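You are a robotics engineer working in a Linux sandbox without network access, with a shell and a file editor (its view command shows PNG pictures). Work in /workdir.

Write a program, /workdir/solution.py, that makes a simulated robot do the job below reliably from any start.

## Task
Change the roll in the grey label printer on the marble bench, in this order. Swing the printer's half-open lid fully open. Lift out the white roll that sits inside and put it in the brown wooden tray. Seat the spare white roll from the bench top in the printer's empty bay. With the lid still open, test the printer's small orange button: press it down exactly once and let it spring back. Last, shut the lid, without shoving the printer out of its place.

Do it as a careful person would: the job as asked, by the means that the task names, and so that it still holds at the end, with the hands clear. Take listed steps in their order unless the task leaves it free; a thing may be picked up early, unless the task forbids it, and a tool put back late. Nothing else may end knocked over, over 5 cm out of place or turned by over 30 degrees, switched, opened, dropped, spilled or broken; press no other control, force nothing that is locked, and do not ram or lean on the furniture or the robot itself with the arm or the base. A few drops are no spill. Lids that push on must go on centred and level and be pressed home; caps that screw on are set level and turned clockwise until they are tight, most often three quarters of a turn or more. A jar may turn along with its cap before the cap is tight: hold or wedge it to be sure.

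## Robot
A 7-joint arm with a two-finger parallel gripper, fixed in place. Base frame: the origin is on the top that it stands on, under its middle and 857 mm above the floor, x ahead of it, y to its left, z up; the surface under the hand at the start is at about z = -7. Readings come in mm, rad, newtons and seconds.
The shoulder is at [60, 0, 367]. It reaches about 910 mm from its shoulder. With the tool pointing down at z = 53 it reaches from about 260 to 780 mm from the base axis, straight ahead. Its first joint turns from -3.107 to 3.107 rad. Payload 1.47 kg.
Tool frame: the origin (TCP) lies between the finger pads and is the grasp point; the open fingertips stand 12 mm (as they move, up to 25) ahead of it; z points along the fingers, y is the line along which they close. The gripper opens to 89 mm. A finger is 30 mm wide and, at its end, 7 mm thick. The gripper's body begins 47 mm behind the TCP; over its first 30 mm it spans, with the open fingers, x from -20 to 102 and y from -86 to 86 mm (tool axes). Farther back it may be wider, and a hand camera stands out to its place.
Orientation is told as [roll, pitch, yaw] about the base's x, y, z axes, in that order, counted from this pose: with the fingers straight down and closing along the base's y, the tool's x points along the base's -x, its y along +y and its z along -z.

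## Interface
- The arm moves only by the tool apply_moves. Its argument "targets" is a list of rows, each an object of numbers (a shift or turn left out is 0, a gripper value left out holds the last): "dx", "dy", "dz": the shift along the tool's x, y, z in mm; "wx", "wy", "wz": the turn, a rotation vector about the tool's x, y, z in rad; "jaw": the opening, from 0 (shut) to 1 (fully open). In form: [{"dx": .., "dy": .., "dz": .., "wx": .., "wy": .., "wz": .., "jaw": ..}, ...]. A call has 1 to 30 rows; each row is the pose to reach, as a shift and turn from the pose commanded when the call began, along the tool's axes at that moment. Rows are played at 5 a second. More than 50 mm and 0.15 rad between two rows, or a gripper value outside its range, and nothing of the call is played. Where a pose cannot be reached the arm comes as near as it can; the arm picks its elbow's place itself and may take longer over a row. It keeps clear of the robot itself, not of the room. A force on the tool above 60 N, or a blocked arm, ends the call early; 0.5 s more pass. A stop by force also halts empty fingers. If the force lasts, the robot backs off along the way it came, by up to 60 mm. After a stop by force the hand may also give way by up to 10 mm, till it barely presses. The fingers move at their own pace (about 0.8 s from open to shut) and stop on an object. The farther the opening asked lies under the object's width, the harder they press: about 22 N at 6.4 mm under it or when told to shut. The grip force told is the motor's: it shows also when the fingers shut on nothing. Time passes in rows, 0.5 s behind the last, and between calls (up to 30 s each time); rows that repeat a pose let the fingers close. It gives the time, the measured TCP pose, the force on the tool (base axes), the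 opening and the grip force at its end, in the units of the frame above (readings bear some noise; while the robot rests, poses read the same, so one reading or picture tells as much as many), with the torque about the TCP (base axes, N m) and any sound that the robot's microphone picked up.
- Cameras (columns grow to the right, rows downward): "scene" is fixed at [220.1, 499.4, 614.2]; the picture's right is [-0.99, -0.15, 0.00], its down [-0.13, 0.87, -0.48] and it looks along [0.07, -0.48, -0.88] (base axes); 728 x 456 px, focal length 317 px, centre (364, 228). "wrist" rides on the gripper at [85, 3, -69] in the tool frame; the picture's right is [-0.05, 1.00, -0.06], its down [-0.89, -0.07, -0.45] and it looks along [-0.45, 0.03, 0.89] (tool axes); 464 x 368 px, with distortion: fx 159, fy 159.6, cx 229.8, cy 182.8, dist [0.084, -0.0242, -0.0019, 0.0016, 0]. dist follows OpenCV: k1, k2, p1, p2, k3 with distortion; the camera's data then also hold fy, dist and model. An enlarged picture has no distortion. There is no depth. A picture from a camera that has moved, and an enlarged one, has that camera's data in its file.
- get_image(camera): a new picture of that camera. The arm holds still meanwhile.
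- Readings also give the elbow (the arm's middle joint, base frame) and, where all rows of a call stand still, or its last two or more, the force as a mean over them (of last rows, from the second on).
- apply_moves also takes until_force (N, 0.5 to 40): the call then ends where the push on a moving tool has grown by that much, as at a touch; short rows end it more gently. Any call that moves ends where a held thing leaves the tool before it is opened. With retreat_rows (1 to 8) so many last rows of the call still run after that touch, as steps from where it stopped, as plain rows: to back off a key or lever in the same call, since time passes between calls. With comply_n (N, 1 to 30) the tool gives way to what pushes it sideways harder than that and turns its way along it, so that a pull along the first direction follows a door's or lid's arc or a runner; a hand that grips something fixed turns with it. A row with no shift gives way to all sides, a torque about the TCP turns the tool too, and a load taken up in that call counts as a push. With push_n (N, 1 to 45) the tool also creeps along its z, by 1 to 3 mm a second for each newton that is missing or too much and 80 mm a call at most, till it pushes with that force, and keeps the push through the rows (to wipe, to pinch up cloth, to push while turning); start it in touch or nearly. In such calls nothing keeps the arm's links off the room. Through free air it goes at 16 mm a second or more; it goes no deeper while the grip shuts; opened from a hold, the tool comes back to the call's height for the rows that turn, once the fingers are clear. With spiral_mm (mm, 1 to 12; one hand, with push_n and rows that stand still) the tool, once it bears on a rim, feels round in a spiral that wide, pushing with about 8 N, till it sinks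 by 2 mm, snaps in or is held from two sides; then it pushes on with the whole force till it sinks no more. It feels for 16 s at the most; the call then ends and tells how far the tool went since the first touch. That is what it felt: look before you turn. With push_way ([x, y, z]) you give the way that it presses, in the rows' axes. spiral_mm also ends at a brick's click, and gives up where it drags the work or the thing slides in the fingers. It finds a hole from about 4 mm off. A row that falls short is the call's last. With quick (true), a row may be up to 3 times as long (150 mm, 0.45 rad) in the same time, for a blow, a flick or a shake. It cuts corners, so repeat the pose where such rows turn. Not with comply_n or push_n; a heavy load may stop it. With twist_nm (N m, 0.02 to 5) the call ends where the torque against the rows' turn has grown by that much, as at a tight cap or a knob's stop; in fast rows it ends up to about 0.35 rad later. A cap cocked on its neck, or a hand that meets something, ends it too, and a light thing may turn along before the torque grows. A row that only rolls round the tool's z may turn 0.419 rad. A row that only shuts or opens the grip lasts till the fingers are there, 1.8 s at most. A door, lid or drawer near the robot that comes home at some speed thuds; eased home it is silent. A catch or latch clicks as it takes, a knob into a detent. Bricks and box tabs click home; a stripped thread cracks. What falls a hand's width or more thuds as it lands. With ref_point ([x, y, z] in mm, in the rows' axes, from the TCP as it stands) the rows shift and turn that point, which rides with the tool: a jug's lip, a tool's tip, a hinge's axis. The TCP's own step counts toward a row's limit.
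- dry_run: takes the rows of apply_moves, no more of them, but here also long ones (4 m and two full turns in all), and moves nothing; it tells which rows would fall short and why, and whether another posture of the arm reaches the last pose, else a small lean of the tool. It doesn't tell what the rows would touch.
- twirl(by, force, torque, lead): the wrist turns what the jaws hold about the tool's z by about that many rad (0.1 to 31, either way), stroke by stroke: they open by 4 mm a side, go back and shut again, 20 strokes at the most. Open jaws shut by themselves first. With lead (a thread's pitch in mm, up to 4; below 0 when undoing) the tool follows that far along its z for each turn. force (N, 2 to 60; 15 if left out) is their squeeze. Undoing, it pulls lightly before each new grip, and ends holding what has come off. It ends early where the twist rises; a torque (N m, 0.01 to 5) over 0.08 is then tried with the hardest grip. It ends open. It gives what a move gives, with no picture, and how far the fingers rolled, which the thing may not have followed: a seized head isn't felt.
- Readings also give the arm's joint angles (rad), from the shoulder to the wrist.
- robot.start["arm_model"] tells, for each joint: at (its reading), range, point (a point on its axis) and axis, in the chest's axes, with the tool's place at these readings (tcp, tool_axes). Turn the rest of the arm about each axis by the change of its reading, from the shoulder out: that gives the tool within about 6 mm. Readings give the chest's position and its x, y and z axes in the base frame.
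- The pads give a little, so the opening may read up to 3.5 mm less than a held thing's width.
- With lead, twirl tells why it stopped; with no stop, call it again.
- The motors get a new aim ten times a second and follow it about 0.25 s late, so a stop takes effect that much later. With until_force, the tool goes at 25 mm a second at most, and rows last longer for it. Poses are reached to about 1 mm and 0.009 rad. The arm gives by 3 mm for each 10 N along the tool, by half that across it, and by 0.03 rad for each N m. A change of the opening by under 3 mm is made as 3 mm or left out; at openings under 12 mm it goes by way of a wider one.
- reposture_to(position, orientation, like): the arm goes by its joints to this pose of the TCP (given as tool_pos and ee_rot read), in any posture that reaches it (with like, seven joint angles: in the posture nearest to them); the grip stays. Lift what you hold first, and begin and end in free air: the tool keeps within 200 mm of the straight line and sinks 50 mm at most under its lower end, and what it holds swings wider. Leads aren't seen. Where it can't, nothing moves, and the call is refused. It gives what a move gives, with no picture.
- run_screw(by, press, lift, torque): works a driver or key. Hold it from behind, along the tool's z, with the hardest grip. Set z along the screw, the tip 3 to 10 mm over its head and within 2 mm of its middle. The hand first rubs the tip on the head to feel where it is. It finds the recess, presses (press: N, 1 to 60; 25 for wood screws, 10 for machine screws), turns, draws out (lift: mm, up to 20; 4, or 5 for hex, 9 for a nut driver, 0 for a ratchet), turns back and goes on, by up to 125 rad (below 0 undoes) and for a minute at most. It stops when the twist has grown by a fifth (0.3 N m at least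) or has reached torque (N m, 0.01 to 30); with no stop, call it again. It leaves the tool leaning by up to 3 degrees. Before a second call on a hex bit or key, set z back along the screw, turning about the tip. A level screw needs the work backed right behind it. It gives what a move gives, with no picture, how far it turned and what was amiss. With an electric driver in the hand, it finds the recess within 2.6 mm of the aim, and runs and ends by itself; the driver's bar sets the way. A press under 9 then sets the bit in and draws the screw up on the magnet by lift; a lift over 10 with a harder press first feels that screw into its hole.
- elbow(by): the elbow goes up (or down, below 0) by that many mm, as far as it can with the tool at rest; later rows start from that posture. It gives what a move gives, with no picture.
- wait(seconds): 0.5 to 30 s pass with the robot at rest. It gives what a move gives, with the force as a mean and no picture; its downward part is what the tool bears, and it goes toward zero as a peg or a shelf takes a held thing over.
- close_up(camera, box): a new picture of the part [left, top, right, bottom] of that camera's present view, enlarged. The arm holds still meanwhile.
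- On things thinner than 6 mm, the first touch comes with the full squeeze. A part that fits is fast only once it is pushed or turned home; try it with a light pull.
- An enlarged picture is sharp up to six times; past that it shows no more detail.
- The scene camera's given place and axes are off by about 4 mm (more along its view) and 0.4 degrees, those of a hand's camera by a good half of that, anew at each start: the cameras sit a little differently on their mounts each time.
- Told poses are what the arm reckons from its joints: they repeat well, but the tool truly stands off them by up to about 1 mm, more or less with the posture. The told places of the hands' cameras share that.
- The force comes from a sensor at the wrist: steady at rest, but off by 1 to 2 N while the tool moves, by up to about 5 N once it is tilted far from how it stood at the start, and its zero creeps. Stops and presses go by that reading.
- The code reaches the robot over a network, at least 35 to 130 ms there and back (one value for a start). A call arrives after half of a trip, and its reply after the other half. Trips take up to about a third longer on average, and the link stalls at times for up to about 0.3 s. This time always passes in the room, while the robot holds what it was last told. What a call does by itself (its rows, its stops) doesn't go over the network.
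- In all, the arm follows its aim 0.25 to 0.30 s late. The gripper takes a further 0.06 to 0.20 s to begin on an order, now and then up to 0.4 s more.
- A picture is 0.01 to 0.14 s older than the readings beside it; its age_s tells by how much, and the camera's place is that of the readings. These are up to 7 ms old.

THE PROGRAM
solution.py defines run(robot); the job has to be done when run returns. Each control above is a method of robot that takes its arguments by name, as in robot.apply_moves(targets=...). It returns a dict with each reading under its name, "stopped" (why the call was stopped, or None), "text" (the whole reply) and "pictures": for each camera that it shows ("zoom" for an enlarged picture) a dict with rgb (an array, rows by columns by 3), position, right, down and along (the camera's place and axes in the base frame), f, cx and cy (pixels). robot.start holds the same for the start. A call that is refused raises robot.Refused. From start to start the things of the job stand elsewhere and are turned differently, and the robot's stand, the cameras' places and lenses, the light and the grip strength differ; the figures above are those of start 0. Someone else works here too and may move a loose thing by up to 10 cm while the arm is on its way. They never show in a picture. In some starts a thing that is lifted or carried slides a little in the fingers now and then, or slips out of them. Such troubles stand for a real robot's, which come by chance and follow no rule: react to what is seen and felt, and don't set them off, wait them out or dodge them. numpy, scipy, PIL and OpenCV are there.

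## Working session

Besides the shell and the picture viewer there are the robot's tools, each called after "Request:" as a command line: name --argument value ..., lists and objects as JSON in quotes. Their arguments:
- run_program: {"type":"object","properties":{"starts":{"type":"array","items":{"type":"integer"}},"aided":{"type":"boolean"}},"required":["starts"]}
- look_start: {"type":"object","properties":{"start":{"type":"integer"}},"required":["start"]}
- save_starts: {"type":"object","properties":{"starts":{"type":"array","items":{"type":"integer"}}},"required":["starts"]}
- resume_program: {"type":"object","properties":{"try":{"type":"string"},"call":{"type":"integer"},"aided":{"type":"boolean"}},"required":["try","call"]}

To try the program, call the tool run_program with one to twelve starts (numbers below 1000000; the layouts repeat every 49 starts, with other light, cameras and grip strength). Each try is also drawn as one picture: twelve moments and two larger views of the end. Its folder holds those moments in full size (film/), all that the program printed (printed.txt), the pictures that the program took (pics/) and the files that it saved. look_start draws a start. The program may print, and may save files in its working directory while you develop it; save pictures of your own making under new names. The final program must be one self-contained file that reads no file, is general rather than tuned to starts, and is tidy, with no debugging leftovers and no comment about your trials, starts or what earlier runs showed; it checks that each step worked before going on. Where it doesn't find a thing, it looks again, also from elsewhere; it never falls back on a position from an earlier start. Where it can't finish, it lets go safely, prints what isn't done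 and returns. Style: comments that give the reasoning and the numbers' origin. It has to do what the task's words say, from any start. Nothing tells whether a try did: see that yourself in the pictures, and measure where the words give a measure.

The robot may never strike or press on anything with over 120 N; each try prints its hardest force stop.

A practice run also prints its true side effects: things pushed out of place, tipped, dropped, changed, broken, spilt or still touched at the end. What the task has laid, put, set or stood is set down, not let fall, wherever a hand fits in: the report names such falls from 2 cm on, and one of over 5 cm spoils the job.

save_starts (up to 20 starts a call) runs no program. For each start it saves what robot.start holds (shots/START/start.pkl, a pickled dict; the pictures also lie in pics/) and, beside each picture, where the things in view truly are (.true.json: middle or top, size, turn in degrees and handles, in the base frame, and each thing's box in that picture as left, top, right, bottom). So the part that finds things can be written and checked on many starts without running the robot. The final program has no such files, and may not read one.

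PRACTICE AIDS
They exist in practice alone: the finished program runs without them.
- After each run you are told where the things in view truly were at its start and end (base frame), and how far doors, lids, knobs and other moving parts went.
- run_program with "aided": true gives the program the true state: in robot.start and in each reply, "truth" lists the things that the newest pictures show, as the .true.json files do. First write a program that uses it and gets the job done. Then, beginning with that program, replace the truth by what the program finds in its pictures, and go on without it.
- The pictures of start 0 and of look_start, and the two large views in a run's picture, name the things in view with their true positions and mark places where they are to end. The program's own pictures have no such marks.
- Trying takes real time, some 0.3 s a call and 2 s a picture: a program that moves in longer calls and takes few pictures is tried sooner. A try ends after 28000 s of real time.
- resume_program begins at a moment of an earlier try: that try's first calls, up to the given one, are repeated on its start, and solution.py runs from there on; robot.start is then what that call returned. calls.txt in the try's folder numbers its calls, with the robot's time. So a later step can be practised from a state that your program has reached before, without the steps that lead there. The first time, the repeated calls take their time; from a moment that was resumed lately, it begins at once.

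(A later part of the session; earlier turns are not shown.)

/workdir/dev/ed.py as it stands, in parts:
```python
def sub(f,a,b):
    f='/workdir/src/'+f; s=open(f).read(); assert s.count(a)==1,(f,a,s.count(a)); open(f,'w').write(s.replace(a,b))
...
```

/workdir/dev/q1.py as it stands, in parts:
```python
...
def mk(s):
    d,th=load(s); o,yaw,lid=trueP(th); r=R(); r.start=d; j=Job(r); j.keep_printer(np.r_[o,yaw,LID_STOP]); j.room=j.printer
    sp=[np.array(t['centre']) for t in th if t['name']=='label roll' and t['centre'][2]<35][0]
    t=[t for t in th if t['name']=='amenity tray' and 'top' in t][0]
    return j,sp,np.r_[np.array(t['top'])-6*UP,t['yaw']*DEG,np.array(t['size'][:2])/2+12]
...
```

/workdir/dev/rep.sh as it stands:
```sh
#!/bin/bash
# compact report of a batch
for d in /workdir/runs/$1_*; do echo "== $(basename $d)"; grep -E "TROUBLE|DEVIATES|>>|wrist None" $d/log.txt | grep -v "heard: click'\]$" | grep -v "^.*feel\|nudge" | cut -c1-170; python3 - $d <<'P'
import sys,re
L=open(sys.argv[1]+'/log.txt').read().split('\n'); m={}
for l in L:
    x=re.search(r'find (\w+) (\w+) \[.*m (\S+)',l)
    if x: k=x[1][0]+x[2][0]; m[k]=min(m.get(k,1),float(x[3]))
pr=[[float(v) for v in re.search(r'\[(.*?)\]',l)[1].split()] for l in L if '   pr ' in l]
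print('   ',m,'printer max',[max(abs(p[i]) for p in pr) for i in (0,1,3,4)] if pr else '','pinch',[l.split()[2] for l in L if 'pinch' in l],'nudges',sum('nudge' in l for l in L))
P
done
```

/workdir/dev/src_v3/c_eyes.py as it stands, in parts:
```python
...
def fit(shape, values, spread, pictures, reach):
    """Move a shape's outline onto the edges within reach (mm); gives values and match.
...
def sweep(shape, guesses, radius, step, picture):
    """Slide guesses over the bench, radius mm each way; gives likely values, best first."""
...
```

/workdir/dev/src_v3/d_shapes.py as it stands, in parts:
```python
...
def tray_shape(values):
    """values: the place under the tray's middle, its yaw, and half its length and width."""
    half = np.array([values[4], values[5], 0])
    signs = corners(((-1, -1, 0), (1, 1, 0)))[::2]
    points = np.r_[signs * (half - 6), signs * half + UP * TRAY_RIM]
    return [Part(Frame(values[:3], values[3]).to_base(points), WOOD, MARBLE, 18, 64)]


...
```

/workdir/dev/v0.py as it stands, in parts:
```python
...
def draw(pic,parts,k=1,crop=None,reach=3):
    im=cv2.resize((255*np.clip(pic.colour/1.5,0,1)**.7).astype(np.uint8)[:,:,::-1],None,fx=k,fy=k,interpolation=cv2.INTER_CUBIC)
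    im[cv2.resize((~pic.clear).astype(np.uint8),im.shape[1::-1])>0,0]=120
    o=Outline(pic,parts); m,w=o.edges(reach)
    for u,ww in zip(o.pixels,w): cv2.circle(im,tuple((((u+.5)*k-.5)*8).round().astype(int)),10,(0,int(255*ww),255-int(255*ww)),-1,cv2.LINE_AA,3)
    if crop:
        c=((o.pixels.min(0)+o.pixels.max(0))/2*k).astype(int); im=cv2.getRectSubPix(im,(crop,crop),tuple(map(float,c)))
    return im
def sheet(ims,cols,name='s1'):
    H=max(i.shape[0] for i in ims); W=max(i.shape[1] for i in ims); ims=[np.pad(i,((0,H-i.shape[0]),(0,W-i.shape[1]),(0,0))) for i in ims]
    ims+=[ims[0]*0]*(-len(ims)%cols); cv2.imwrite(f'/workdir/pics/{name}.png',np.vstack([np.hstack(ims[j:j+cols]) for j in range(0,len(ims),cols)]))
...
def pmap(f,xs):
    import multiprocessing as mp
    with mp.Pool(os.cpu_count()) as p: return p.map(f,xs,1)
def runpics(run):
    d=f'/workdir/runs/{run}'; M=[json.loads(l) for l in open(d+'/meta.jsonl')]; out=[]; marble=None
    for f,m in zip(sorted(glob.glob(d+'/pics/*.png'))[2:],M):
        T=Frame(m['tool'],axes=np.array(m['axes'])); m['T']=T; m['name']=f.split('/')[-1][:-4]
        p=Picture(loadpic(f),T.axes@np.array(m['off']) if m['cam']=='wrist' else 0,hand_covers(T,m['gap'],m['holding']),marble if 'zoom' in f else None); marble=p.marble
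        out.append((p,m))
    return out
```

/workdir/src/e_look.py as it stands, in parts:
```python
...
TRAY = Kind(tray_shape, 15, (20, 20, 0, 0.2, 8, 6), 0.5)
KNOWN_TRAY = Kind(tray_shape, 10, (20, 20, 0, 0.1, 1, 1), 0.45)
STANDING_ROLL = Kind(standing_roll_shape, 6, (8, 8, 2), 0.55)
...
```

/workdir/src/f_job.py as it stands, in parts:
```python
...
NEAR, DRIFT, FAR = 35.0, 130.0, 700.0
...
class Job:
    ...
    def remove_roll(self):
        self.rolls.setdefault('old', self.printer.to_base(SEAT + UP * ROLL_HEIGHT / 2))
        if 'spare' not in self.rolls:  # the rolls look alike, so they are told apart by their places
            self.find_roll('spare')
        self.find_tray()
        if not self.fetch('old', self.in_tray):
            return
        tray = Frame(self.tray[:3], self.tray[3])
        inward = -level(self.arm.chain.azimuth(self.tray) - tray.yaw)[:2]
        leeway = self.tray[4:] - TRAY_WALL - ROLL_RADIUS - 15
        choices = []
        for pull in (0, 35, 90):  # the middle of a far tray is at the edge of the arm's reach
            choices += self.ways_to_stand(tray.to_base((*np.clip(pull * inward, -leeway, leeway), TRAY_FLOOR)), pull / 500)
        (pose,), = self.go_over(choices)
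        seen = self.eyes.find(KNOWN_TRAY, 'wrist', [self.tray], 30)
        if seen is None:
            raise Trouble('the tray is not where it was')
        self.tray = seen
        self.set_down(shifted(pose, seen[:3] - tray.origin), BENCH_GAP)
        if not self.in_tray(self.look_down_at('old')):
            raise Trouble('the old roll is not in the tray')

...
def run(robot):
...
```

Request:
run_program --starts '[1,2,12,13,14,15,17,18]' --aided true

```text
start 1: the program ran to its end; ended at 234 s after 208 calls; force stops 0; side effects: none; picture: runs/022_start1/film.png
truly, at the start (base frame, mm): label printer lid middle [544.0, -353.0, 139.0], turned to 37.2 degrees (shut 0.0, open 105.0); label roll middle [543.0, -338.0, 48.0], turned -177.0 degrees; amenity tray top [884.0, 5.0, 3.0], turned -170.0 degrees; label roll middle [416.0, -174.0, 22.0], turned -155.0 degrees; toothpaste tube middle [375.0, -476.0, 531.0], turned 164.0 degrees; toothpaste tube middle [309.0, -481.0, 531.0], turned -176.0 degrees; toothpaste tube middle [237.0, -486.0, 531.0], turned -165.0 degrees; hand cream tube middle [168.0, -486.0, 531.0], turned 179.0 degrees; toothpaste tube middle [381.0, -539.0, 531.0], turned 171.0 degrees; toothpaste tube middle [310.0, -539.0, 531.0], turned -174.0 degrees; toothpaste tube middle [243.0, -545.0, 531.0], turned -176.0 degrees
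truly, at the end (base frame, mm): label printer lid middle [542.0, -337.0, 105.0], turned to -0.0 degrees (shut 0.0, open 105.0); label roll middle [842.0, 5.0, 28.0], turned -103.0 degrees; amenity tray top [884.0, 5.0, 3.0], turned -170.0 degrees; print button middle [501.0, -263.0, 72.0], slid to -0.0 (shut 0.0, open 3.0); label printer middle [539.0, -299.0, 47.0], turned -176.0 degrees; wrapped jasmine soap middle [236.0, -217.0, 6.0], turned -152.0 degrees; label printer cord middle [569.0, -490.0, 44.0]; toothbrush charger middle [744.0, -436.0, 28.0], turned -177.0 degrees; mini shampoo bottle middle [188.0, -339.0, 39.0], turned 162.0 degrees; label printer plug middle [566.0, -585.0, 167.0], turned -177.0 degrees; spares drawer middle [417.0, -18.0, -182.0], slid to 0.0 (shut 0.0, open 336.0); toothbrush middle [909.0, -196.0, 5.0], turned 176.0 degrees; steriliser box start button middle [893.0, -319.0, 31.0], slid to -0.0 (shut 0.0, open 3.0); amenity tray middle [884.0, 5.0, 9.0], turned -170.0 degrees; toothbrush charger plug middle [726.0, -577.0, 167.0], turned -177.0 degrees
truly, parts that move: label printer lid turns from 0 (shut) to 105 (open) degrees: 37.2 at the start, -0 to 105 on the way, -0 at the end; print button slides from 0 (shut) to 3 (open) mm: -0 at the start, -0 to 3 on the way, -0 at the end; spares drawer slides from 0 (shut) to 336 (open) mm: 0 at the start, 0 to 0 on the way, 0 at the end; steriliser box start button slides from 0 (shut) to 3 (open) mm: -0 at the start, -0 to -0 on the way, -0 at the end; steriliser box lid turns from 0 (shut) to 105 (open) degrees: -0 at the start, -0 to -0 on the way, -0 at the end; battery drawer slides from 0 (shut) to 336 (open) mm: 0 at the start, 0 to 0 on the way, 0 at the end
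The roll is changed, the button tested and the lid shut.

start 2: the program ran to its end; ended at 246 s after 197 calls; force stops 0; side effects: none; picture: runs/022_start2/film.png
truly, at the start (base frame, mm): label printer lid middle [565.0, 68.0, 143.0], turned to 41.6 degrees (shut 0.0, open 105.0); label roll middle [553.0, 81.0, 50.0], turned -137.0 degrees; amenity tray top [461.0, 428.0, 5.0], turned -101.0 degrees; label roll middle [195.0, 260.0, 24.0], turned -11.0 degrees; print button middle [474.0, 114.0, 74.0], slid to -0.0 (shut 0.0, open 3.0)
truly, at the end (base frame, mm): label printer lid middle [554.0, 82.0, 107.0], turned to -0.0 degrees (shut 0.0, open 105.0); label roll middle [459.0, 430.0, 30.0], turned -103.0 degrees; print button middle [475.0, 114.0, 74.0], slid to -0.0 (shut 0.0, open 3.0); label printer middle [528.0, 111.0, 49.0], turned -137.0 degrees; amenity tray middle [461.0, 428.0, 11.0], turned -101.0 degrees; wrapped jasmine soap middle [215.0, 30.0, 7.0], turned -163.0 degrees; label printer cord middle [671.0, -19.0, 45.0]; mini shampoo bottle middle [310.0, -124.0, 40.0], turned -179.0 degrees; toothbrush charger middle [770.0, 135.0, 29.0], turned -137.0 degrees; label printer plug middle [730.0, -94.0, 169.0], turned -137.0 degrees; spares drawer middle [250.0, 245.0, -181.0], slid to 0.0 (shut 0.0, open 336.0); steriliser box start button middle [809.0, 320.0, 33.0], slid to -0.0 (shut 0.0, open 3.0); toothbrush charger plug middle [847.0, 15.0, 169.0], turned -137.0 degrees
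truly, parts that move: label printer lid turns from 0 (shut) to 105 (open) degrees: 41.6 at the start, -0 to 105 on the way, -0 at the end; print button slides from 0 (shut) to 3 (open) mm: -0 at the start, -0 to 3 on the way, -0 at the end; spares drawer slides from 0 (shut) to 336 (open) mm: 0 at the start, 0 to 0 on the way, 0 at the end; steriliser box start button slides from 0 (shut) to 3 (open) mm: -0 at the start, -0 to -0 on the way, -0 at the end; battery drawer slides from 0 (shut) to 336 (open) mm: 0 at the start, 0 to 0 on the way, 0 at the end; steriliser box lid turns from 0 (shut) to 105 (open) degrees: -0 at the start, -0 to -0 on the way, -0 at the end
The roll is changed, the button tested and the lid shut.

start 12: the program ran to its end; ended at 233 s after 199 calls; force stops 0; side effects: none; picture: runs/022_start12/film.png
truly, at the start (base frame, mm): label printer lid middle [483.0, -331.0, 136.0], turned to 38.5 degrees (shut 0.0, open 105.0); label roll middle [483.0, -316.0, 45.0], turned -178.0 degrees; amenity tray top [695.0, 60.0, 0.0], turned -89.0 degrees; label roll middle [534.0, -111.0, 19.0], turned 21.0 degrees; toothpaste tube middle [173.0, -457.0, 528.0], turned -166.0 degrees; toothpaste tube middle [311.0, -450.0, 528.0], turned 163.0 degrees; hand cream tube middle [104.0, -456.0, 528.0], turned 178.0 degrees; mini shampoo bottle middle [196.0, -302.0, 34.0], turned 165.0 degrees; battery charger contact cover middle [27.0, -456.0, 71.0], turned to -0.0 degrees (shut 0.0, open 105.0); rechargeable battery middle [51.0, -249.0, 19.0], turned -178.0 degrees; wrapped jasmine soap middle [196.0, -135.0, 4.0], turned 148.0 degrees; sun cream tube middle [-100.0, -466.0, 528.0], turned -179.0 degrees; label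 printer middle [482.0, -276.0, 44.0], turned -178.0 degrees; battery charger middle [26.0, -425.0, 30.0], turned -178.0 degrees; sun cream tube middle [-97.0, -524.0, 528.0], turned 165.0 degrees; label printer plug middle [500.0, -564.0, 164.0], turned -178.0 degrees
truly, at the end (base frame, mm): label printer lid middle [481.0, -316.0, 102.0], turned to -0.0 degrees (shut 0.0, open 105.0); label roll middle [695.0, 62.0, 25.0], turned -143.0 degrees; amenity tray top [695.0, 60.0, 0.0], turned -89.0 degrees; print button middle [444.0, -240.0, 69.0], slid to -0.0 (shut 0.0, open 3.0); label printer middle [481.0, -277.0, 44.0], turned -179.0 degrees; wrapped jasmine soap middle [196.0, -135.0, 4.0], turned 148.0 degrees; mini shampoo bottle middle [196.0, -302.0, 34.0], turned 165.0 degrees; label printer cord middle [504.0, -469.0, 40.0]; amenity tray middle [695.0, 60.0, 6.0], turned -89.0 degrees; toothbrush charger middle [681.0, -418.0, 24.0], turned -178.0 degrees; label printer plug middle [500.0, -564.0, 164.0], turned -178.0 degrees; spares drawer middle [363.0, 7.0, -185.0], slid to 0.0 (shut 0.0, open 336.0); steriliser box start button middle [833.0, -304.0, 28.0], slid to -0.0 (shut 0.0, open 3.0)
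truly, parts that move: label printer lid turns from 0 (shut) to 105 (open) degrees: 38.5 at the start, -0 to 105 on the way, -0 at the end; battery charger contact cover turns from 0 (shut) to 105 (open) degrees: -0 at the start, -0 to -0 on the way, -0 at the end; print button slides from 0 (shut) to 3 (open) mm: -0 at the start, -0 to 3 on the way, -0 at the end; spares drawer slides from 0 (shut) to 336 (open) mm: 0 at the start, 0 to 0 on the way, 0 at the end; steriliser box start button slides from 0 (shut) to 3 (open) mm: -0 at the start, -0 to -0 on the way, -0 at the end; steriliser box lid turns from 0 (shut) to 105 (open) degrees: -0 at the start, -0 to -0 on the way, -0 at the end; battery drawer slides from 0 (shut) to 336 (open) mm: 0 at the start, 0 to 0 on the way, 0 at the end
The roll is changed, the button tested and the lid shut.

start 13: the program ran to its end; ended at 250 s after 203 calls; force stops 0; side effects: none; picture: runs/022_start13/film.png
truly, at the start (base frame, mm): label printer lid middle [608.0, 199.0, 142.0], turned to 42.8 degrees (shut 0.0, open 105.0); label roll middle [594.0, 210.0, 48.0], turned -129.0 degrees; amenity tray top [537.0, 614.0, 3.0], turned -130.0 degrees; label roll middle [295.0, 458.0, 22.0], turned -71.0 degrees; toothpaste tube middle [583.0, -7.0, 537.0], turned -149.0 degrees; toothpaste tube middle [497.0, -115.0, 537.0], turned -117.0 degrees; hand cream tube middle [451.0, -167.0, 537.0], turned -133.0 degrees; toothpaste tube middle [633.0, -45.0, 537.0], turned -141.0 degrees; hand cream tube middle [500.0, -205.0, 537.0], turned -112.0 degrees; hand cream tube middle [455.0, -258.0, 537.0], turned -144.0 degrees; mini shampoo bottle middle [383.0, -43.0, 36.0], turned 161.0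 degrees; wrapped jasmine soap middle [243.0, 67.0, 6.0], turned -114.0 degrees
truly, at the end (base frame, mm): label printer lid middle [597.0, 212.0, 105.0], turned to -0.0 degrees (shut 0.0, open 105.0); label roll middle [536.0, 613.0, 28.0], turned -78.0 degrees; amenity tray top [537.0, 614.0, 3.0], turned -130.0 degrees; print button middle [514.0, 232.0, 72.0], slid to -0.0 (shut 0.0, open 3.0); label printer middle [567.0, 236.0, 47.0], turned -129.0 degrees; label printer cord middle [726.0, 128.0, 43.0]; amenity tray middle [537.0, 614.0, 10.0], turned -130.0 degrees; wrapped jasmine soap middle [243.0, 67.0, 6.0], turned -114.0 degrees; toothbrush charger middle [801.0, 293.0, 27.0], turned -129.0 degrees; mini shampoo bottle middle [383.0, -43.0, 36.0], turned 161.0 degrees; label printer plug middle [792.0, 61.0, 167.0], turned -129.0 degrees; spares drawer middle [272.0, 332.0, -182.0], slid to 0.0 (shut 0.0, open 336.0); steriliser box start button middle [816.0, 481.0, 31.0], slid to -0.0 (shut 0.0, open 3.0); toothbrush charger plug middle [894.0, 184.0, 167.0], turned -129.0 degrees
truly, parts that move: label printer lid turns from 0 (shut) to 105 (open) degrees: 42.8 at the start, -0 to 105 on the way, -0 at the end; print button slides from 0 (shut) to 3 (open) mm: -0 at the start, -0 to 3 on the way, -0 at the end; spares drawer slides from 0 (shut) to 336 (open) mm: 0 at the start, 0 to 0 on the way, 0 at the end; steriliser box start button slides from 0 (shut) to 3 (open) mm: -0 at the start, -0 to -0 on the way, -0 at the end; battery drawer slides from 0 (shut) to 336 (open) mm: 0 at the start, 0 to 0 on the way, 0 at the end; steriliser box lid turns from 0 (shut) to 105 (open) degrees: -0 at the start, -0 to -0 on the way, -0 at the end
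The roll is changed, the button tested and the lid shut.

start 14: the program ran to its end; ended at 239 s after 204 calls; force stops 0; side effects: none; picture: runs/022_start14/film.png
truly, at the start (base frame, mm): label printer lid middle [652.0, 47.0, 135.0], turned to 37.4 degrees (shut 0.0, open 105.0); label roll middle [643.0, 58.0, 44.0], turned -140.0 degrees; amenity tray top [637.0, 525.0, 0.0], turned 17.0 degrees; label roll middle [407.0, 333.0, 18.0], turned 16.0 degrees; toothpaste tube middle [592.0, -154.0, 534.0], turned -159.0 degrees; toothpaste tube middle [634.0, -200.0, 534.0], turned -152.0 degrees; mini shampoo bottle middle [394.0, -97.0, 37.0], turned 157.0 degrees
truly, at the end (base frame, mm): 
truly, parts that move: label printer lid turns from 0 (shut) to 105 (open) degrees: 37.4 at the start, 36.6 to 105 on the way, 36.6 at the end; print button slides from 0 (shut) to 3 (open) mm: -0 at the start, -0 to -0 on the way, -0 at the end; steriliser box start button slides from 0 (shut) to 3 (open) mm: -0 at the start, -0 to -0 on the way, -0 at the end; battery drawer slides from 0 (shut) to 336 (open) mm: 0 at the start, 0 to 0 on the way, 0 at the end; spares drawer slides from 0 (shut) to 336 (open) mm: 0 at the start, 0 to 0 on the way, 0 at the end
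seat_spare: stopped in row 5: the held thing left the tool; the commanded pose is now the measured one
The roll is changed, the button tested and the lid shut.

start 15: the program ran to its end; ended at 266 s after 226 calls; force stops 0; side effects: none; picture: runs/022_start15/film.png
truly, at the start (base frame, mm): label printer lid middle [615.0, 59.0, 138.0], turned to 45.0 degrees (shut 0.0, open 105.0); label roll middle [602.0, 74.0, 42.0], turned -141.0 degrees; amenity tray top [627.0, 345.0, -3.0], turned 122.0 degrees; label roll middle [236.0, 220.0, 16.0], turned -50.0 degrees; label printer bay top [602.0, 74.0, 17.0], turned -141.0 degrees; toothpaste tube middle [499.0, -180.0, 524.0], turned -139.0 degrees; toothpaste tube middle [548.0, -137.0, 524.0], turned -160.0 degrees; hand cream tube middle [388.0, -268.0, 524.0], turned -144.0 degrees; toothpaste tube middle [534.0, -226.0, 524.0], turned -138.0 degrees; toothpaste tube middle [591.0, -184.0, 524.0], turned -152.0 degrees; hand cream tube middle [429.0, -315.0, 524.0], turned -123.0 degrees; mini shampoo bottle middle [337.0, -86.0, 30.0], turned -131.0 degrees; battery charger plug middle [397.0, -416.0, 161.0], turned -141.0 degrees; battery charger contact cover middle [327.0, -315.0, 69.0], turned to -0.0 degrees (shut 0.0, open 105.0); rechargeable battery middle [219.0, -137.0, 16.0], turned -141.0 degrees; wrapped jasmine soap middle [249.0, 21.0, 1.0], turned -122.0 degrees
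truly, at the end (base frame, mm): label printer lid middle [602.0, 76.0, 100.0], turned to -0.0 degrees (shut 0.0, open 105.0); label roll middle [625.0, 346.0, 22.0], turned -118.0 degrees; amenity tray top [627.0, 345.0, -3.0], turned 122.0 degrees; print button middle [525.0, 113.0, 66.0], slid to -0.0 (shut 0.0, open 3.0); label printer middle [577.0, 106.0, 41.0], turned -141.0 degrees; amenity tray middle [627.0, 345.0, 3.0], turned 122.0 degrees; wrapped jasmine soap middle [249.0, 21.0, 1.0], turned -122.0 degrees; label printer cord middle [713.0, -33.0, 38.0]; mini shampoo bottle middle [337.0, -86.0, 30.0], turned -131.0 degrees; toothbrush charger middle [821.0, 115.0, 22.0], turned -141.0 degrees; label printer plug middle [767.0, -111.0, 161.0], turned -141.0 degrees; spares drawer middle [310.0, 256.0, -188.0], slid to 0.0 (shut 0.0, open 336.0); steriliser box start button middle [872.0, 297.0, 26.0], slid to -0.0 (shut 0.0, open 3.0); toothbrush middle [822.0, 429.0, -1.0], turned -142.0 degrees; toothbrush charger plug middle [891.0, -9.0, 161.0], turned -141.0 degrees
truly, parts that move: label printer lid turns from 0 (shut) to 105 (open) degrees: 45 at the start, -0 to 105 on the way, -0 at the end; battery charger contact cover turns from 0 (shut) to 105 (open) degrees: -0 at the start, -0 to -0 on the way, -0 at the end; print button slides from 0 (shut) to 3 (open) mm: -0 at the start, -0 to 3 on the way, -0 at the end; spares drawer slides from 0 (shut) to 336 (open) mm: 0 at the start, 0 to 0 on the way, 0 at the end; steriliser box start button slides from 0 (shut) to 3 (open) mm: -0 at the start, -0 to -0 on the way, -0 at the end; steriliser box lid turns from 0 (shut) to 105 (open) degrees: -0 at the start, -0 to -0 on the way, -0 at the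 end; battery drawer slides from 0 (shut) to 336 (open) mm: 0 at the start, 0 to 0 on the way, 0 at the end
seat_spare: the spare roll is not where it was
The roll is changed, the button tested and the lid shut.

start 17: the program ran to its end; ended at 229 s after 188 calls; force stops 0; side effects: none; picture: runs/022_start17/film.png
truly, at the start (base frame, mm): label printer lid middle [648.0, 122.0, 141.0], turned to 51.3 degrees (shut 0.0, open 105.0); label roll middle [629.0, 139.0, 42.0], turned -131.0 degrees; amenity tray top [587.0, 577.0, -3.0], turned 52.0 degrees; label roll middle [333.0, 339.0, 16.0], turned 56.0 degrees; hand cream tube middle [473.0, -234.0, 531.0], turned -135.0 degrees; toothpaste tube middle [521.0, -184.0, 531.0], turned -119.0 degrees; toothpaste tube middle [568.0, -129.0, 531.0], turned -130.0 degrees; hand cream tube middle [521.0, -273.0, 531.0], turned -114.0 degrees; toothpaste tube middle [569.0, -221.0, 531.0], turned -130.0 degrees; toothpaste tube middle [610.0, -78.0, 531.0], turned -150.0 degrees; toothpaste tube middle [610.0, -168.0, 531.0], turned -128.0 degrees; toothpaste tube middle [659.0, -118.0, 531.0], turned -143.0 degrees; battery charger plug middle [506.0, -378.0, 161.0], turned -131.0 degrees; mini shampoo bottle middle [377.0, -138.0, 33.0], turned 162.0 degrees; battery charger contact cover middle [421.0, -290.0, 68.0], turned to -0.0 degrees (shut 0.0, open 105.0); rechargeable battery middle [285.0, -132.0, 16.0], turned -131.0 degrees
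truly, at the end (base frame, mm): label printer lid middle [627.0, 139.0, 99.0], turned to -0.0 degrees (shut 0.0, open 105.0); label roll middle [586.0, 576.0, 22.0], turned -82.0 degrees; amenity tray top [587.0, 577.0, -3.0], turned 52.0 degrees; print button middle [545.0, 163.0, 66.0], slid to -0.0 (shut 0.0, open 3.0); label printer middle [598.0, 164.0, 41.0], turned -132.0 degrees; wrapped jasmine soap middle [354.0, 7.0, 0.0], turned 69.0 degrees; label printer cord middle [755.0, 51.0, 38.0]; toothbrush charger middle [838.0, 215.0, 21.0], turned -131.0 degrees; amenity tray middle [587.0, 577.0, 3.0], turned 52.0 degrees; label printer plug middle [822.0, -17.0, 161.0], turned -131.0 degrees; spares drawer middle [310.0, 271.0, -188.0], slid to 0.0 (shut 0.0, open 336.0); steriliser box start button middle [858.0, 403.0, 25.0], slid to -0.0 (shut 0.0, open 3.0); mini shampoo bottle middle [377.0, -138.0, 33.0], turned 162.0 degrees; toothbrush charger plug middle [927.0, 104.0, 161.0], turned -131.0 degrees
truly, parts that move: label printer lid turns from 0 (shut) to 105 (open) degrees: 51.3 at the start, 0 to 105 on the way, -0 at the end; battery charger contact cover turns from 0 (shut) to 105 (open) degrees: -0 at the start, -0 to -0 on the way, -0 at the end; print button slides from 0 (shut) to 3 (open) mm: -0 at the start, -0 to 3 on the way, -0 at the end; spares drawer slides from 0 (shut) to 336 (open) mm: 0 at the start, 0 to 0 on the way, 0 at the end; steriliser box start button slides from 0 (shut) to 3 (open) mm: -0 at the start, -0 to -0 on the way, -0 at the end; steriliser box lid turns from 0 (shut) to 105 (open) degrees: -0 at the start, -0 to -0 on the way, -0 at the end; battery drawer slides from 0 (shut) to 336 (open) mm: 0 at the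 start, 0 to 0 on the way, 0 at the end
The roll is changed, the button tested and the lid shut.

start 18: the program ran to its end; ended at 247 s after 218 calls; force stops 0; side effects: none; picture: runs/022_start18/film.png
truly, at the start (base frame, mm): label printer lid middle [619.0, 101.0, 142.0], turned to 39.8 degrees (shut 0.0, open 105.0); label roll middle [607.0, 111.0, 50.0], turned -130.0 degrees; amenity tray top [534.0, 559.0, 5.0], turned -14.0 degrees; label roll middle [438.0, 250.0, 24.0], turned 48.0 degrees; hand cream tube middle [456.0, -263.0, 540.0], turned -134.0 degrees; toothpaste tube middle [503.0, -212.0, 540.0], turned -118.0 degrees; toothpaste tube middle [550.0, -157.0, 540.0], turned -129.0 degrees; hand cream tube middle [504.0, -302.0, 540.0], turned -113.0 degrees; toothpaste tube middle [551.0, -249.0, 540.0], turned -130.0 degrees; hand cream tube middle [459.0, -354.0, 540.0], turned -145.0 degrees; toothpaste tube middle [592.0, -196.0, 540.0], turned -128.0 degrees; toothpaste tube middle [591.0, -106.0, 540.0], turned -150.0 degrees; toothpaste tube middle [641.0, -145.0, 540.0], turned -142.0 degrees; battery charger plug middle [491.0, -407.0, 169.0], turned -130.0 degrees; battery charger contact cover middle [404.0, -320.0, 76.0], turned to -0.0 degrees (shut 0.0, open 105.0); mini shampoo bottle middle [372.0, -114.0, 38.0], turned -151.0 degrees
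truly, at the end (base frame, mm): label printer lid middle [606.0, 114.0, 107.0], turned to -0.0 degrees (shut 0.0, open 105.0); label roll middle [528.0, 561.0, 30.0], turned -94.0 degrees; print button middle [524.0, 136.0, 74.0], slid to -0.0 (shut 0.0, open 3.0); label printer middle [577.0, 139.0, 49.0], turned -130.0 degrees; wrapped jasmine soap middle [322.0, -45.0, 7.0], turned -128.0 degrees; label printer cord middle [735.0, 27.0, 46.0]; mini shampoo bottle middle [372.0, -114.0, 38.0], turned -151.0 degrees; toothbrush charger middle [816.0, 190.0, 30.0], turned -130.0 degrees; amenity tray middle [534.0, 559.0, 12.0], turned -14.0 degrees; label printer plug middle [802.0, -42.0, 169.0], turned -130.0 degrees; spares drawer middle [287.0, 240.0, -180.0], slid to 0.0 (shut 0.0, open 336.0); steriliser box start button middle [833.0, 378.0, 33.0], slid to -0.0 (shut 0.0, open 3.0); toothbrush middle [759.0, 486.0, 7.0], turned -121.0 degrees; toothbrush charger plug middle [906.0, 80.0, 169.0], turned -130.0 degrees
truly, parts that move: label printer lid turns from 0 (shut) to 105 (open) degrees: 39.8 at the start, -0 to 105 on the way, -0 at the end; battery charger contact cover turns from 0 (shut) to 105 (open) degrees: -0 at the start, -0 to -0 on the way, -0 at the end; print button slides from 0 (shut) to 3 (open) mm: -0 at the start, -0 to 3 on the way, -0 at the end; spares drawer slides from 0 (shut) to 336 (open) mm: 0 at the start, 0 to 0 on the way, 0 at the end; steriliser box start button slides from 0 (shut) to 3 (open) mm: -0 at the start, -0 to -0 on the way, -0 at the end; steriliser box lid turns from 0 (shut) to 105 (open) degrees: -0 at the start, -0 to -0 on the way, -0 at the end; battery drawer slides from 0 (shut) to 336 (open) mm: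 0 at the start, 0 to 0 on the way, 0 at the end
seat_spare: the spare roll is not where it was
The roll is changed, the button tested and the lid shut.
```

```bash
cd /workdir; sed -i 's/TROUBLE|DEVIATES|>>|None/TROUBLE|DEVIATES|>>|wrist None/' dev/rep.sh; dev/rep.sh 022; cd runs; for d in 022*; do echo $d $(grep -E "nudge|click" $d/log.txt | tail -n +2 | grep -B1 click | head -1| cut -c10-70); done
```

```text
== 022_start1
    {'ps': 0.82, 'pw': 0.71, 'ss': 0.85, 'ts': 0.81, 'sw': 0.84, 'tw': 0.73} printer max [4.8, 4.2, 1.7, 105.0] pinch ['29.0'] nudges 16
== 022_start12
    {'ps': 0.89, 'pw': 0.78, 'ss': 0.85, 'ts': 0.94, 'sw': 0.71, 'tw': 0.52} printer max [3.0, 1.9, 0.6, 105.0] pinch ['29.1'] nudges 11
== 022_start13
    {'ps': 0.86, 'pw': 0.75, 'ss': 0.94, 'ts': 0.9, 'sw': 0.92, 'tw': 0.71} printer max [3.9, 3.2, 0.4, 105.0] pinch ['29.3'] nudges 14
== 022_start14
107.8    >> ['stopped in row 5: the held thing left the tool; the commanded pose is now the measured one']
107.8 TROUBLE stopped in row 5: the held thing left the tool; the commanded pose is now the measured one [ -7.9 422.4 135.4] [ 1.1  0.4 -0.2  2.3 -1.1  0.5  2.2]
    {'ps': 0.89, 'pw': 0.79, 'ss': 0.91, 'ts': 0.78, 'sw': 0.77, 'tw': 0.74} printer max [0.6, 1.4, 0.0, 105.0] pinch ['29.3'] nudges 10
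== 022_start15
112.3 find standing_roll wrist None m 0.12 err  2s
112.3 TROUBLE the spare roll is not where it was [-189.3  408.5  103.6] [ 1.2  0.3 -0.1  2.5 -0.3  0.9  2.9]
126.4 find standing_roll wrist None m 0.00 err  2s
    {'ps': 0.91, 'pw': 0.85, 'ss': 0.96, 'ts': 0.76, 'sw': 0.75, 'tw': 0.66} printer max [2.3, 1.9, 0.8, 105.0] pinch ['29.2'] nudges 12
== 022_start17
    {'ps': 0.88, 'pw': 0.76, 'ss': 0.93, 'ts': 0.71, 'sw': 0.78, 'tw': 0.7} printer max [2.2, 0.7, 0.0, 105.0] pinch ['29.3'] nudges 6
== 022_start18
112.5 find standing_roll wrist None m 0.09 err  2s
112.5 TROUBLE the spare roll is not where it was [ -6.7 278.5 103. ] [ 1.2  0.4 -0.5  2.4 -1.1  0.4  2.3]
124.8 find standing_roll wrist None m 0.08 err  2s
    {'ps': 0.81, 'pw': 0.74, 'ss': 0.89, 'ts': 0.89, 'sw': 0.89, 'tw': 0.68} printer max [1.5, 1.4, 0.0, 105.0] pinch ['29.2'] nudges 7
== 022_start2
    {'ps': 0.88, 'pw': 0.79, 'ss': 0.52, 'ts': 0.99, 'sw': 0.87, 'tw': 0.68} printer max [2.2, 2.1, 0.8, 105.0] pinch ['28.9'] nudges 13
022_start1 nudge [-7.7 3.8 39.9] [ -1.8 120.8 142.4] 1.7 [-0.0]
022_start12 nudge [-7.5 4.8 29.1] [ -0.3 120.9 142. ] 1.7 [-0.0]
022_start13 nudge [-7.6 3.5 34. ] [ 0.3 120.4 141.9] 1.7 [-0.0]
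022_start14 nudge [-9.3 -1.7 20. ] None []
022_start15 nudge [-9.5 5.1 28.5] [ 0.6 121.6 141.2] 0.7 [-0.0]
022_start17 nudge [-2.5 0.6 4.2] [ -0.6 121.1 140.5] 0.9 [-0.0]
022_start18 nudge [-1.1 1.8 5.6] [ 0.1 121.4 140.9] 0.7 [-0.0]
022_start2 nudge [-14.5 7. 38.9] [ 0.8 121.3 141.9] 1.7 [-0.0]
```

```bash
cd /workdir/runs; awk '/STEP press/{p=1} p' 022_start14/log.txt | cut -c1-150; python3 -c "
import cv2; a=cv2.imread('022_start14/film.png'); cv2.imwrite('../pics/s1.png',a[400:])"
```

```text
148.7 STEP press_button 
154.0 find printer wrist [679.7  14.6  -6.5   0.7   1.8] m 0.86 err  3s
164.4    feel False [-0.   0.2 -0.2] [0.2 0.1 0.3] None
166.1    >> ['heard: click']
166.1    pinch 29.3 [0.1 0.1 0.5] []
172.6 STEP shut_lid 
177.5 find printer wrist [679.8  14.5  -6.3   0.7   1.8] m 0.87 err  3s
185.1    feel False [-0.3 -0.6 -0.5] [ 0.1  0.6 -1. ] 105.0
189.1    pr [-0.6 -0.8  0.   0.  70.6] gap 30.0 [-0.5 -0.9 -0.1]
196.0    feel False [ 0.5  0.5 -0.4] [ 0.1  0.4 -0.5] 70.5
207.1 find printer wrist [679.2  15.6  -5.9   0.7   0.6] m 0.79 err  4s
209.3    pr [ 0.6  0.8  0.   0.  36.6] gap 0.0 [ 0.4  0.3 -0.6]
214.9    feel False [-0.2  0.3 -0.4] [ 0.4  0.6 -0.3] None
216.8    nudge [-0.2  1.   0.3]  None []
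218.8    nudge [-0.1  0.9  0.3]  None []
220.7    nudge [-1.5  0.5  3.4]  None []
222.6    nudge [-3.   0.3  6.1]  None []
224.7    nudge [-4.9 -0.8 10.1]  None []
226.6    nudge [-6.6 -1.1 13.8]  None []
228.5    nudge [-7.7 -1.4 16.1]  None []
230.4    nudge [-9.3 -1.7 20. ]  None []
231.2    >> ['heard: click']
232.3    nudge [-8.9 -1.1 19.1]  None []
234.2    nudge [-10.   -0.7  21.4]  None []
238.8 find printer wrist [679.5  15.5  -6.5   0.7   0. ] m 0.89 err  3s
```

View /workdir/pics/s1.png

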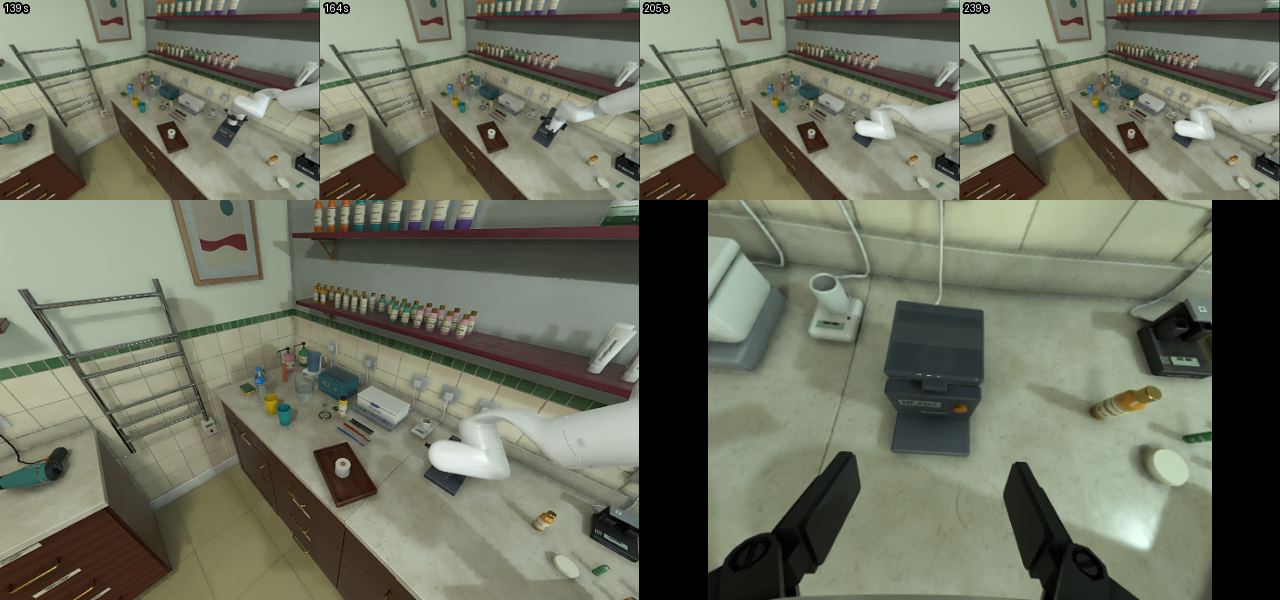

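```bash
cd /workdir/dev; grep -h "m 0.5" ../runs/022*/log.txt | cut -c1-150; cat > v8.py <<'E'
from q1 import *
np.set_printoptions(precision=0, suppress=True, linewidth=200)
def one(run):
    P=runpics(run); out=None
    for (p,m),(z,mz) in zip(P,P[1:]):
        if m['tag']=='tray_shape' and 'wrist' in m['name']:
            tr=mk(int(run.split('start')[1])%49)[2]; res=[]
            for sh in ((0,0),(70,0),(0,70),(-70,0),(0,-70)):
                g=tr+np.r_[sh,0,0,0,0]
                v,x=max([fit(tray_shape,v,KNOWN_TRAY.spread,[p],16) for v in sweep(tray_shape,[g],DRIFT,10,p)[:16]],key=lambda x:x[1]); res.append('%.2f/%.0f'%(x,np.linalg.norm((v-tr)[:2])))
            v,x=fit(tray_shape,tr,KNOWN_TRAY.spread,[z],10); print(run,*res,'zoom %.2f'%x); im=draw(z,tray_shape(v)); out=(x,cv2.resize(im,None,fx=420/max(im.shape),fy=420/max(im.shape),interpolation=cv2.INTER_AREA))
    return out
sheet([i for x,i in sorted(pmap(one,sys.argv[1:]),key=lambda x:x[0])[:3]],3)
E
python3 v8.py $(cd ../runs; ls -d 022* 021_start{2,4,9,11})
```

```text
 88.3 find tray wrist [695.4  62.1  -6.9   1.6 134.9  84.2] m 0.52 err [array([0.4, 2.1])] 3s
 66.5 find standing_roll scene [563.   90.7  49.1] m 0.52 err [ 9.  10.7 -0.9] 4s
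```

View /workdir/pics/s1.png

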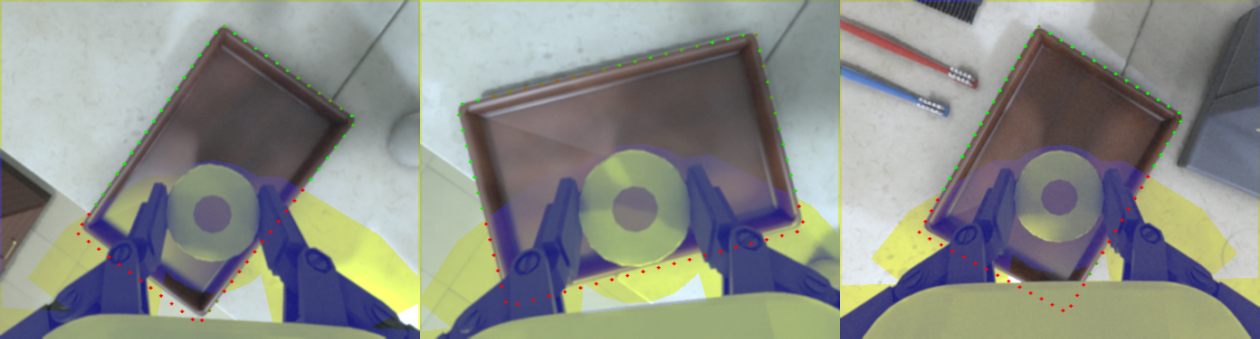

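```bash
cd /workdir/dev; python3 -u v8.py $(cd ../runs; ls -d 022* 021_start{2,4,9,11})
```

```text
021_start11 0.69/2 0.69/6 0.69/2 0.69/2 0.69/6 zoom 0.67
021_start2 0.62/2 0.62/2 0.63/2 0.62/2 0.62/2 zoom 0.69
021_start4 0.68/1 0.68/1 0.68/1 0.68/1 0.67/4 zoom 0.66
021_start9 0.67/2 0.69/2 0.67/2 0.68/2 0.68/2 zoom 0.71
022_start1 0.72/4 0.72/4 0.72/4 0.72/4 0.72/4 zoom 0.70
022_start12 0.63/3 0.63/3 0.64/3 0.63/3 0.63/3 zoom 0.51
022_start13 0.67/3 0.69/2 0.67/3 0.69/2 0.69/2 zoom 0.72
022_start14 0.81/1 0.81/1 0.80/1 0.81/1 0.81/1 zoom 0.73
022_start15 0.74/2 0.74/2 0.74/2 0.74/2 0.74/2 zoom 0.67
022_start17 0.73/4 0.72/4 0.73/4 0.71/4 0.72/4 zoom 0.73
022_start18 0.72/2 0.74/2 0.74/2 0.74/2 0.72/2 zoom 0.68
022_start2 0.62/2 0.62/2 0.62/2 0.62/2 0.62/2 zoom 0.69
```

```bash
cd /workdir/dev && python3 - <<'E'
from ed import *
sub('e_look.py','(20, 20, 0, 0.1, 1, 1), 0.45)','(20, 20, 0, 0.1, 1, 1), 0.3)  # the hand hides half of it')
sub('f_job.py',"""[self.tray], 30)
        if seen is None:""","""[self.tray], DRIFT)
        if seen is None or np.linalg.norm(seen[:3] - tray.origin) > NEAR:""")
E
cd ..; bash build.sh debug
```

```text
(no output)
```

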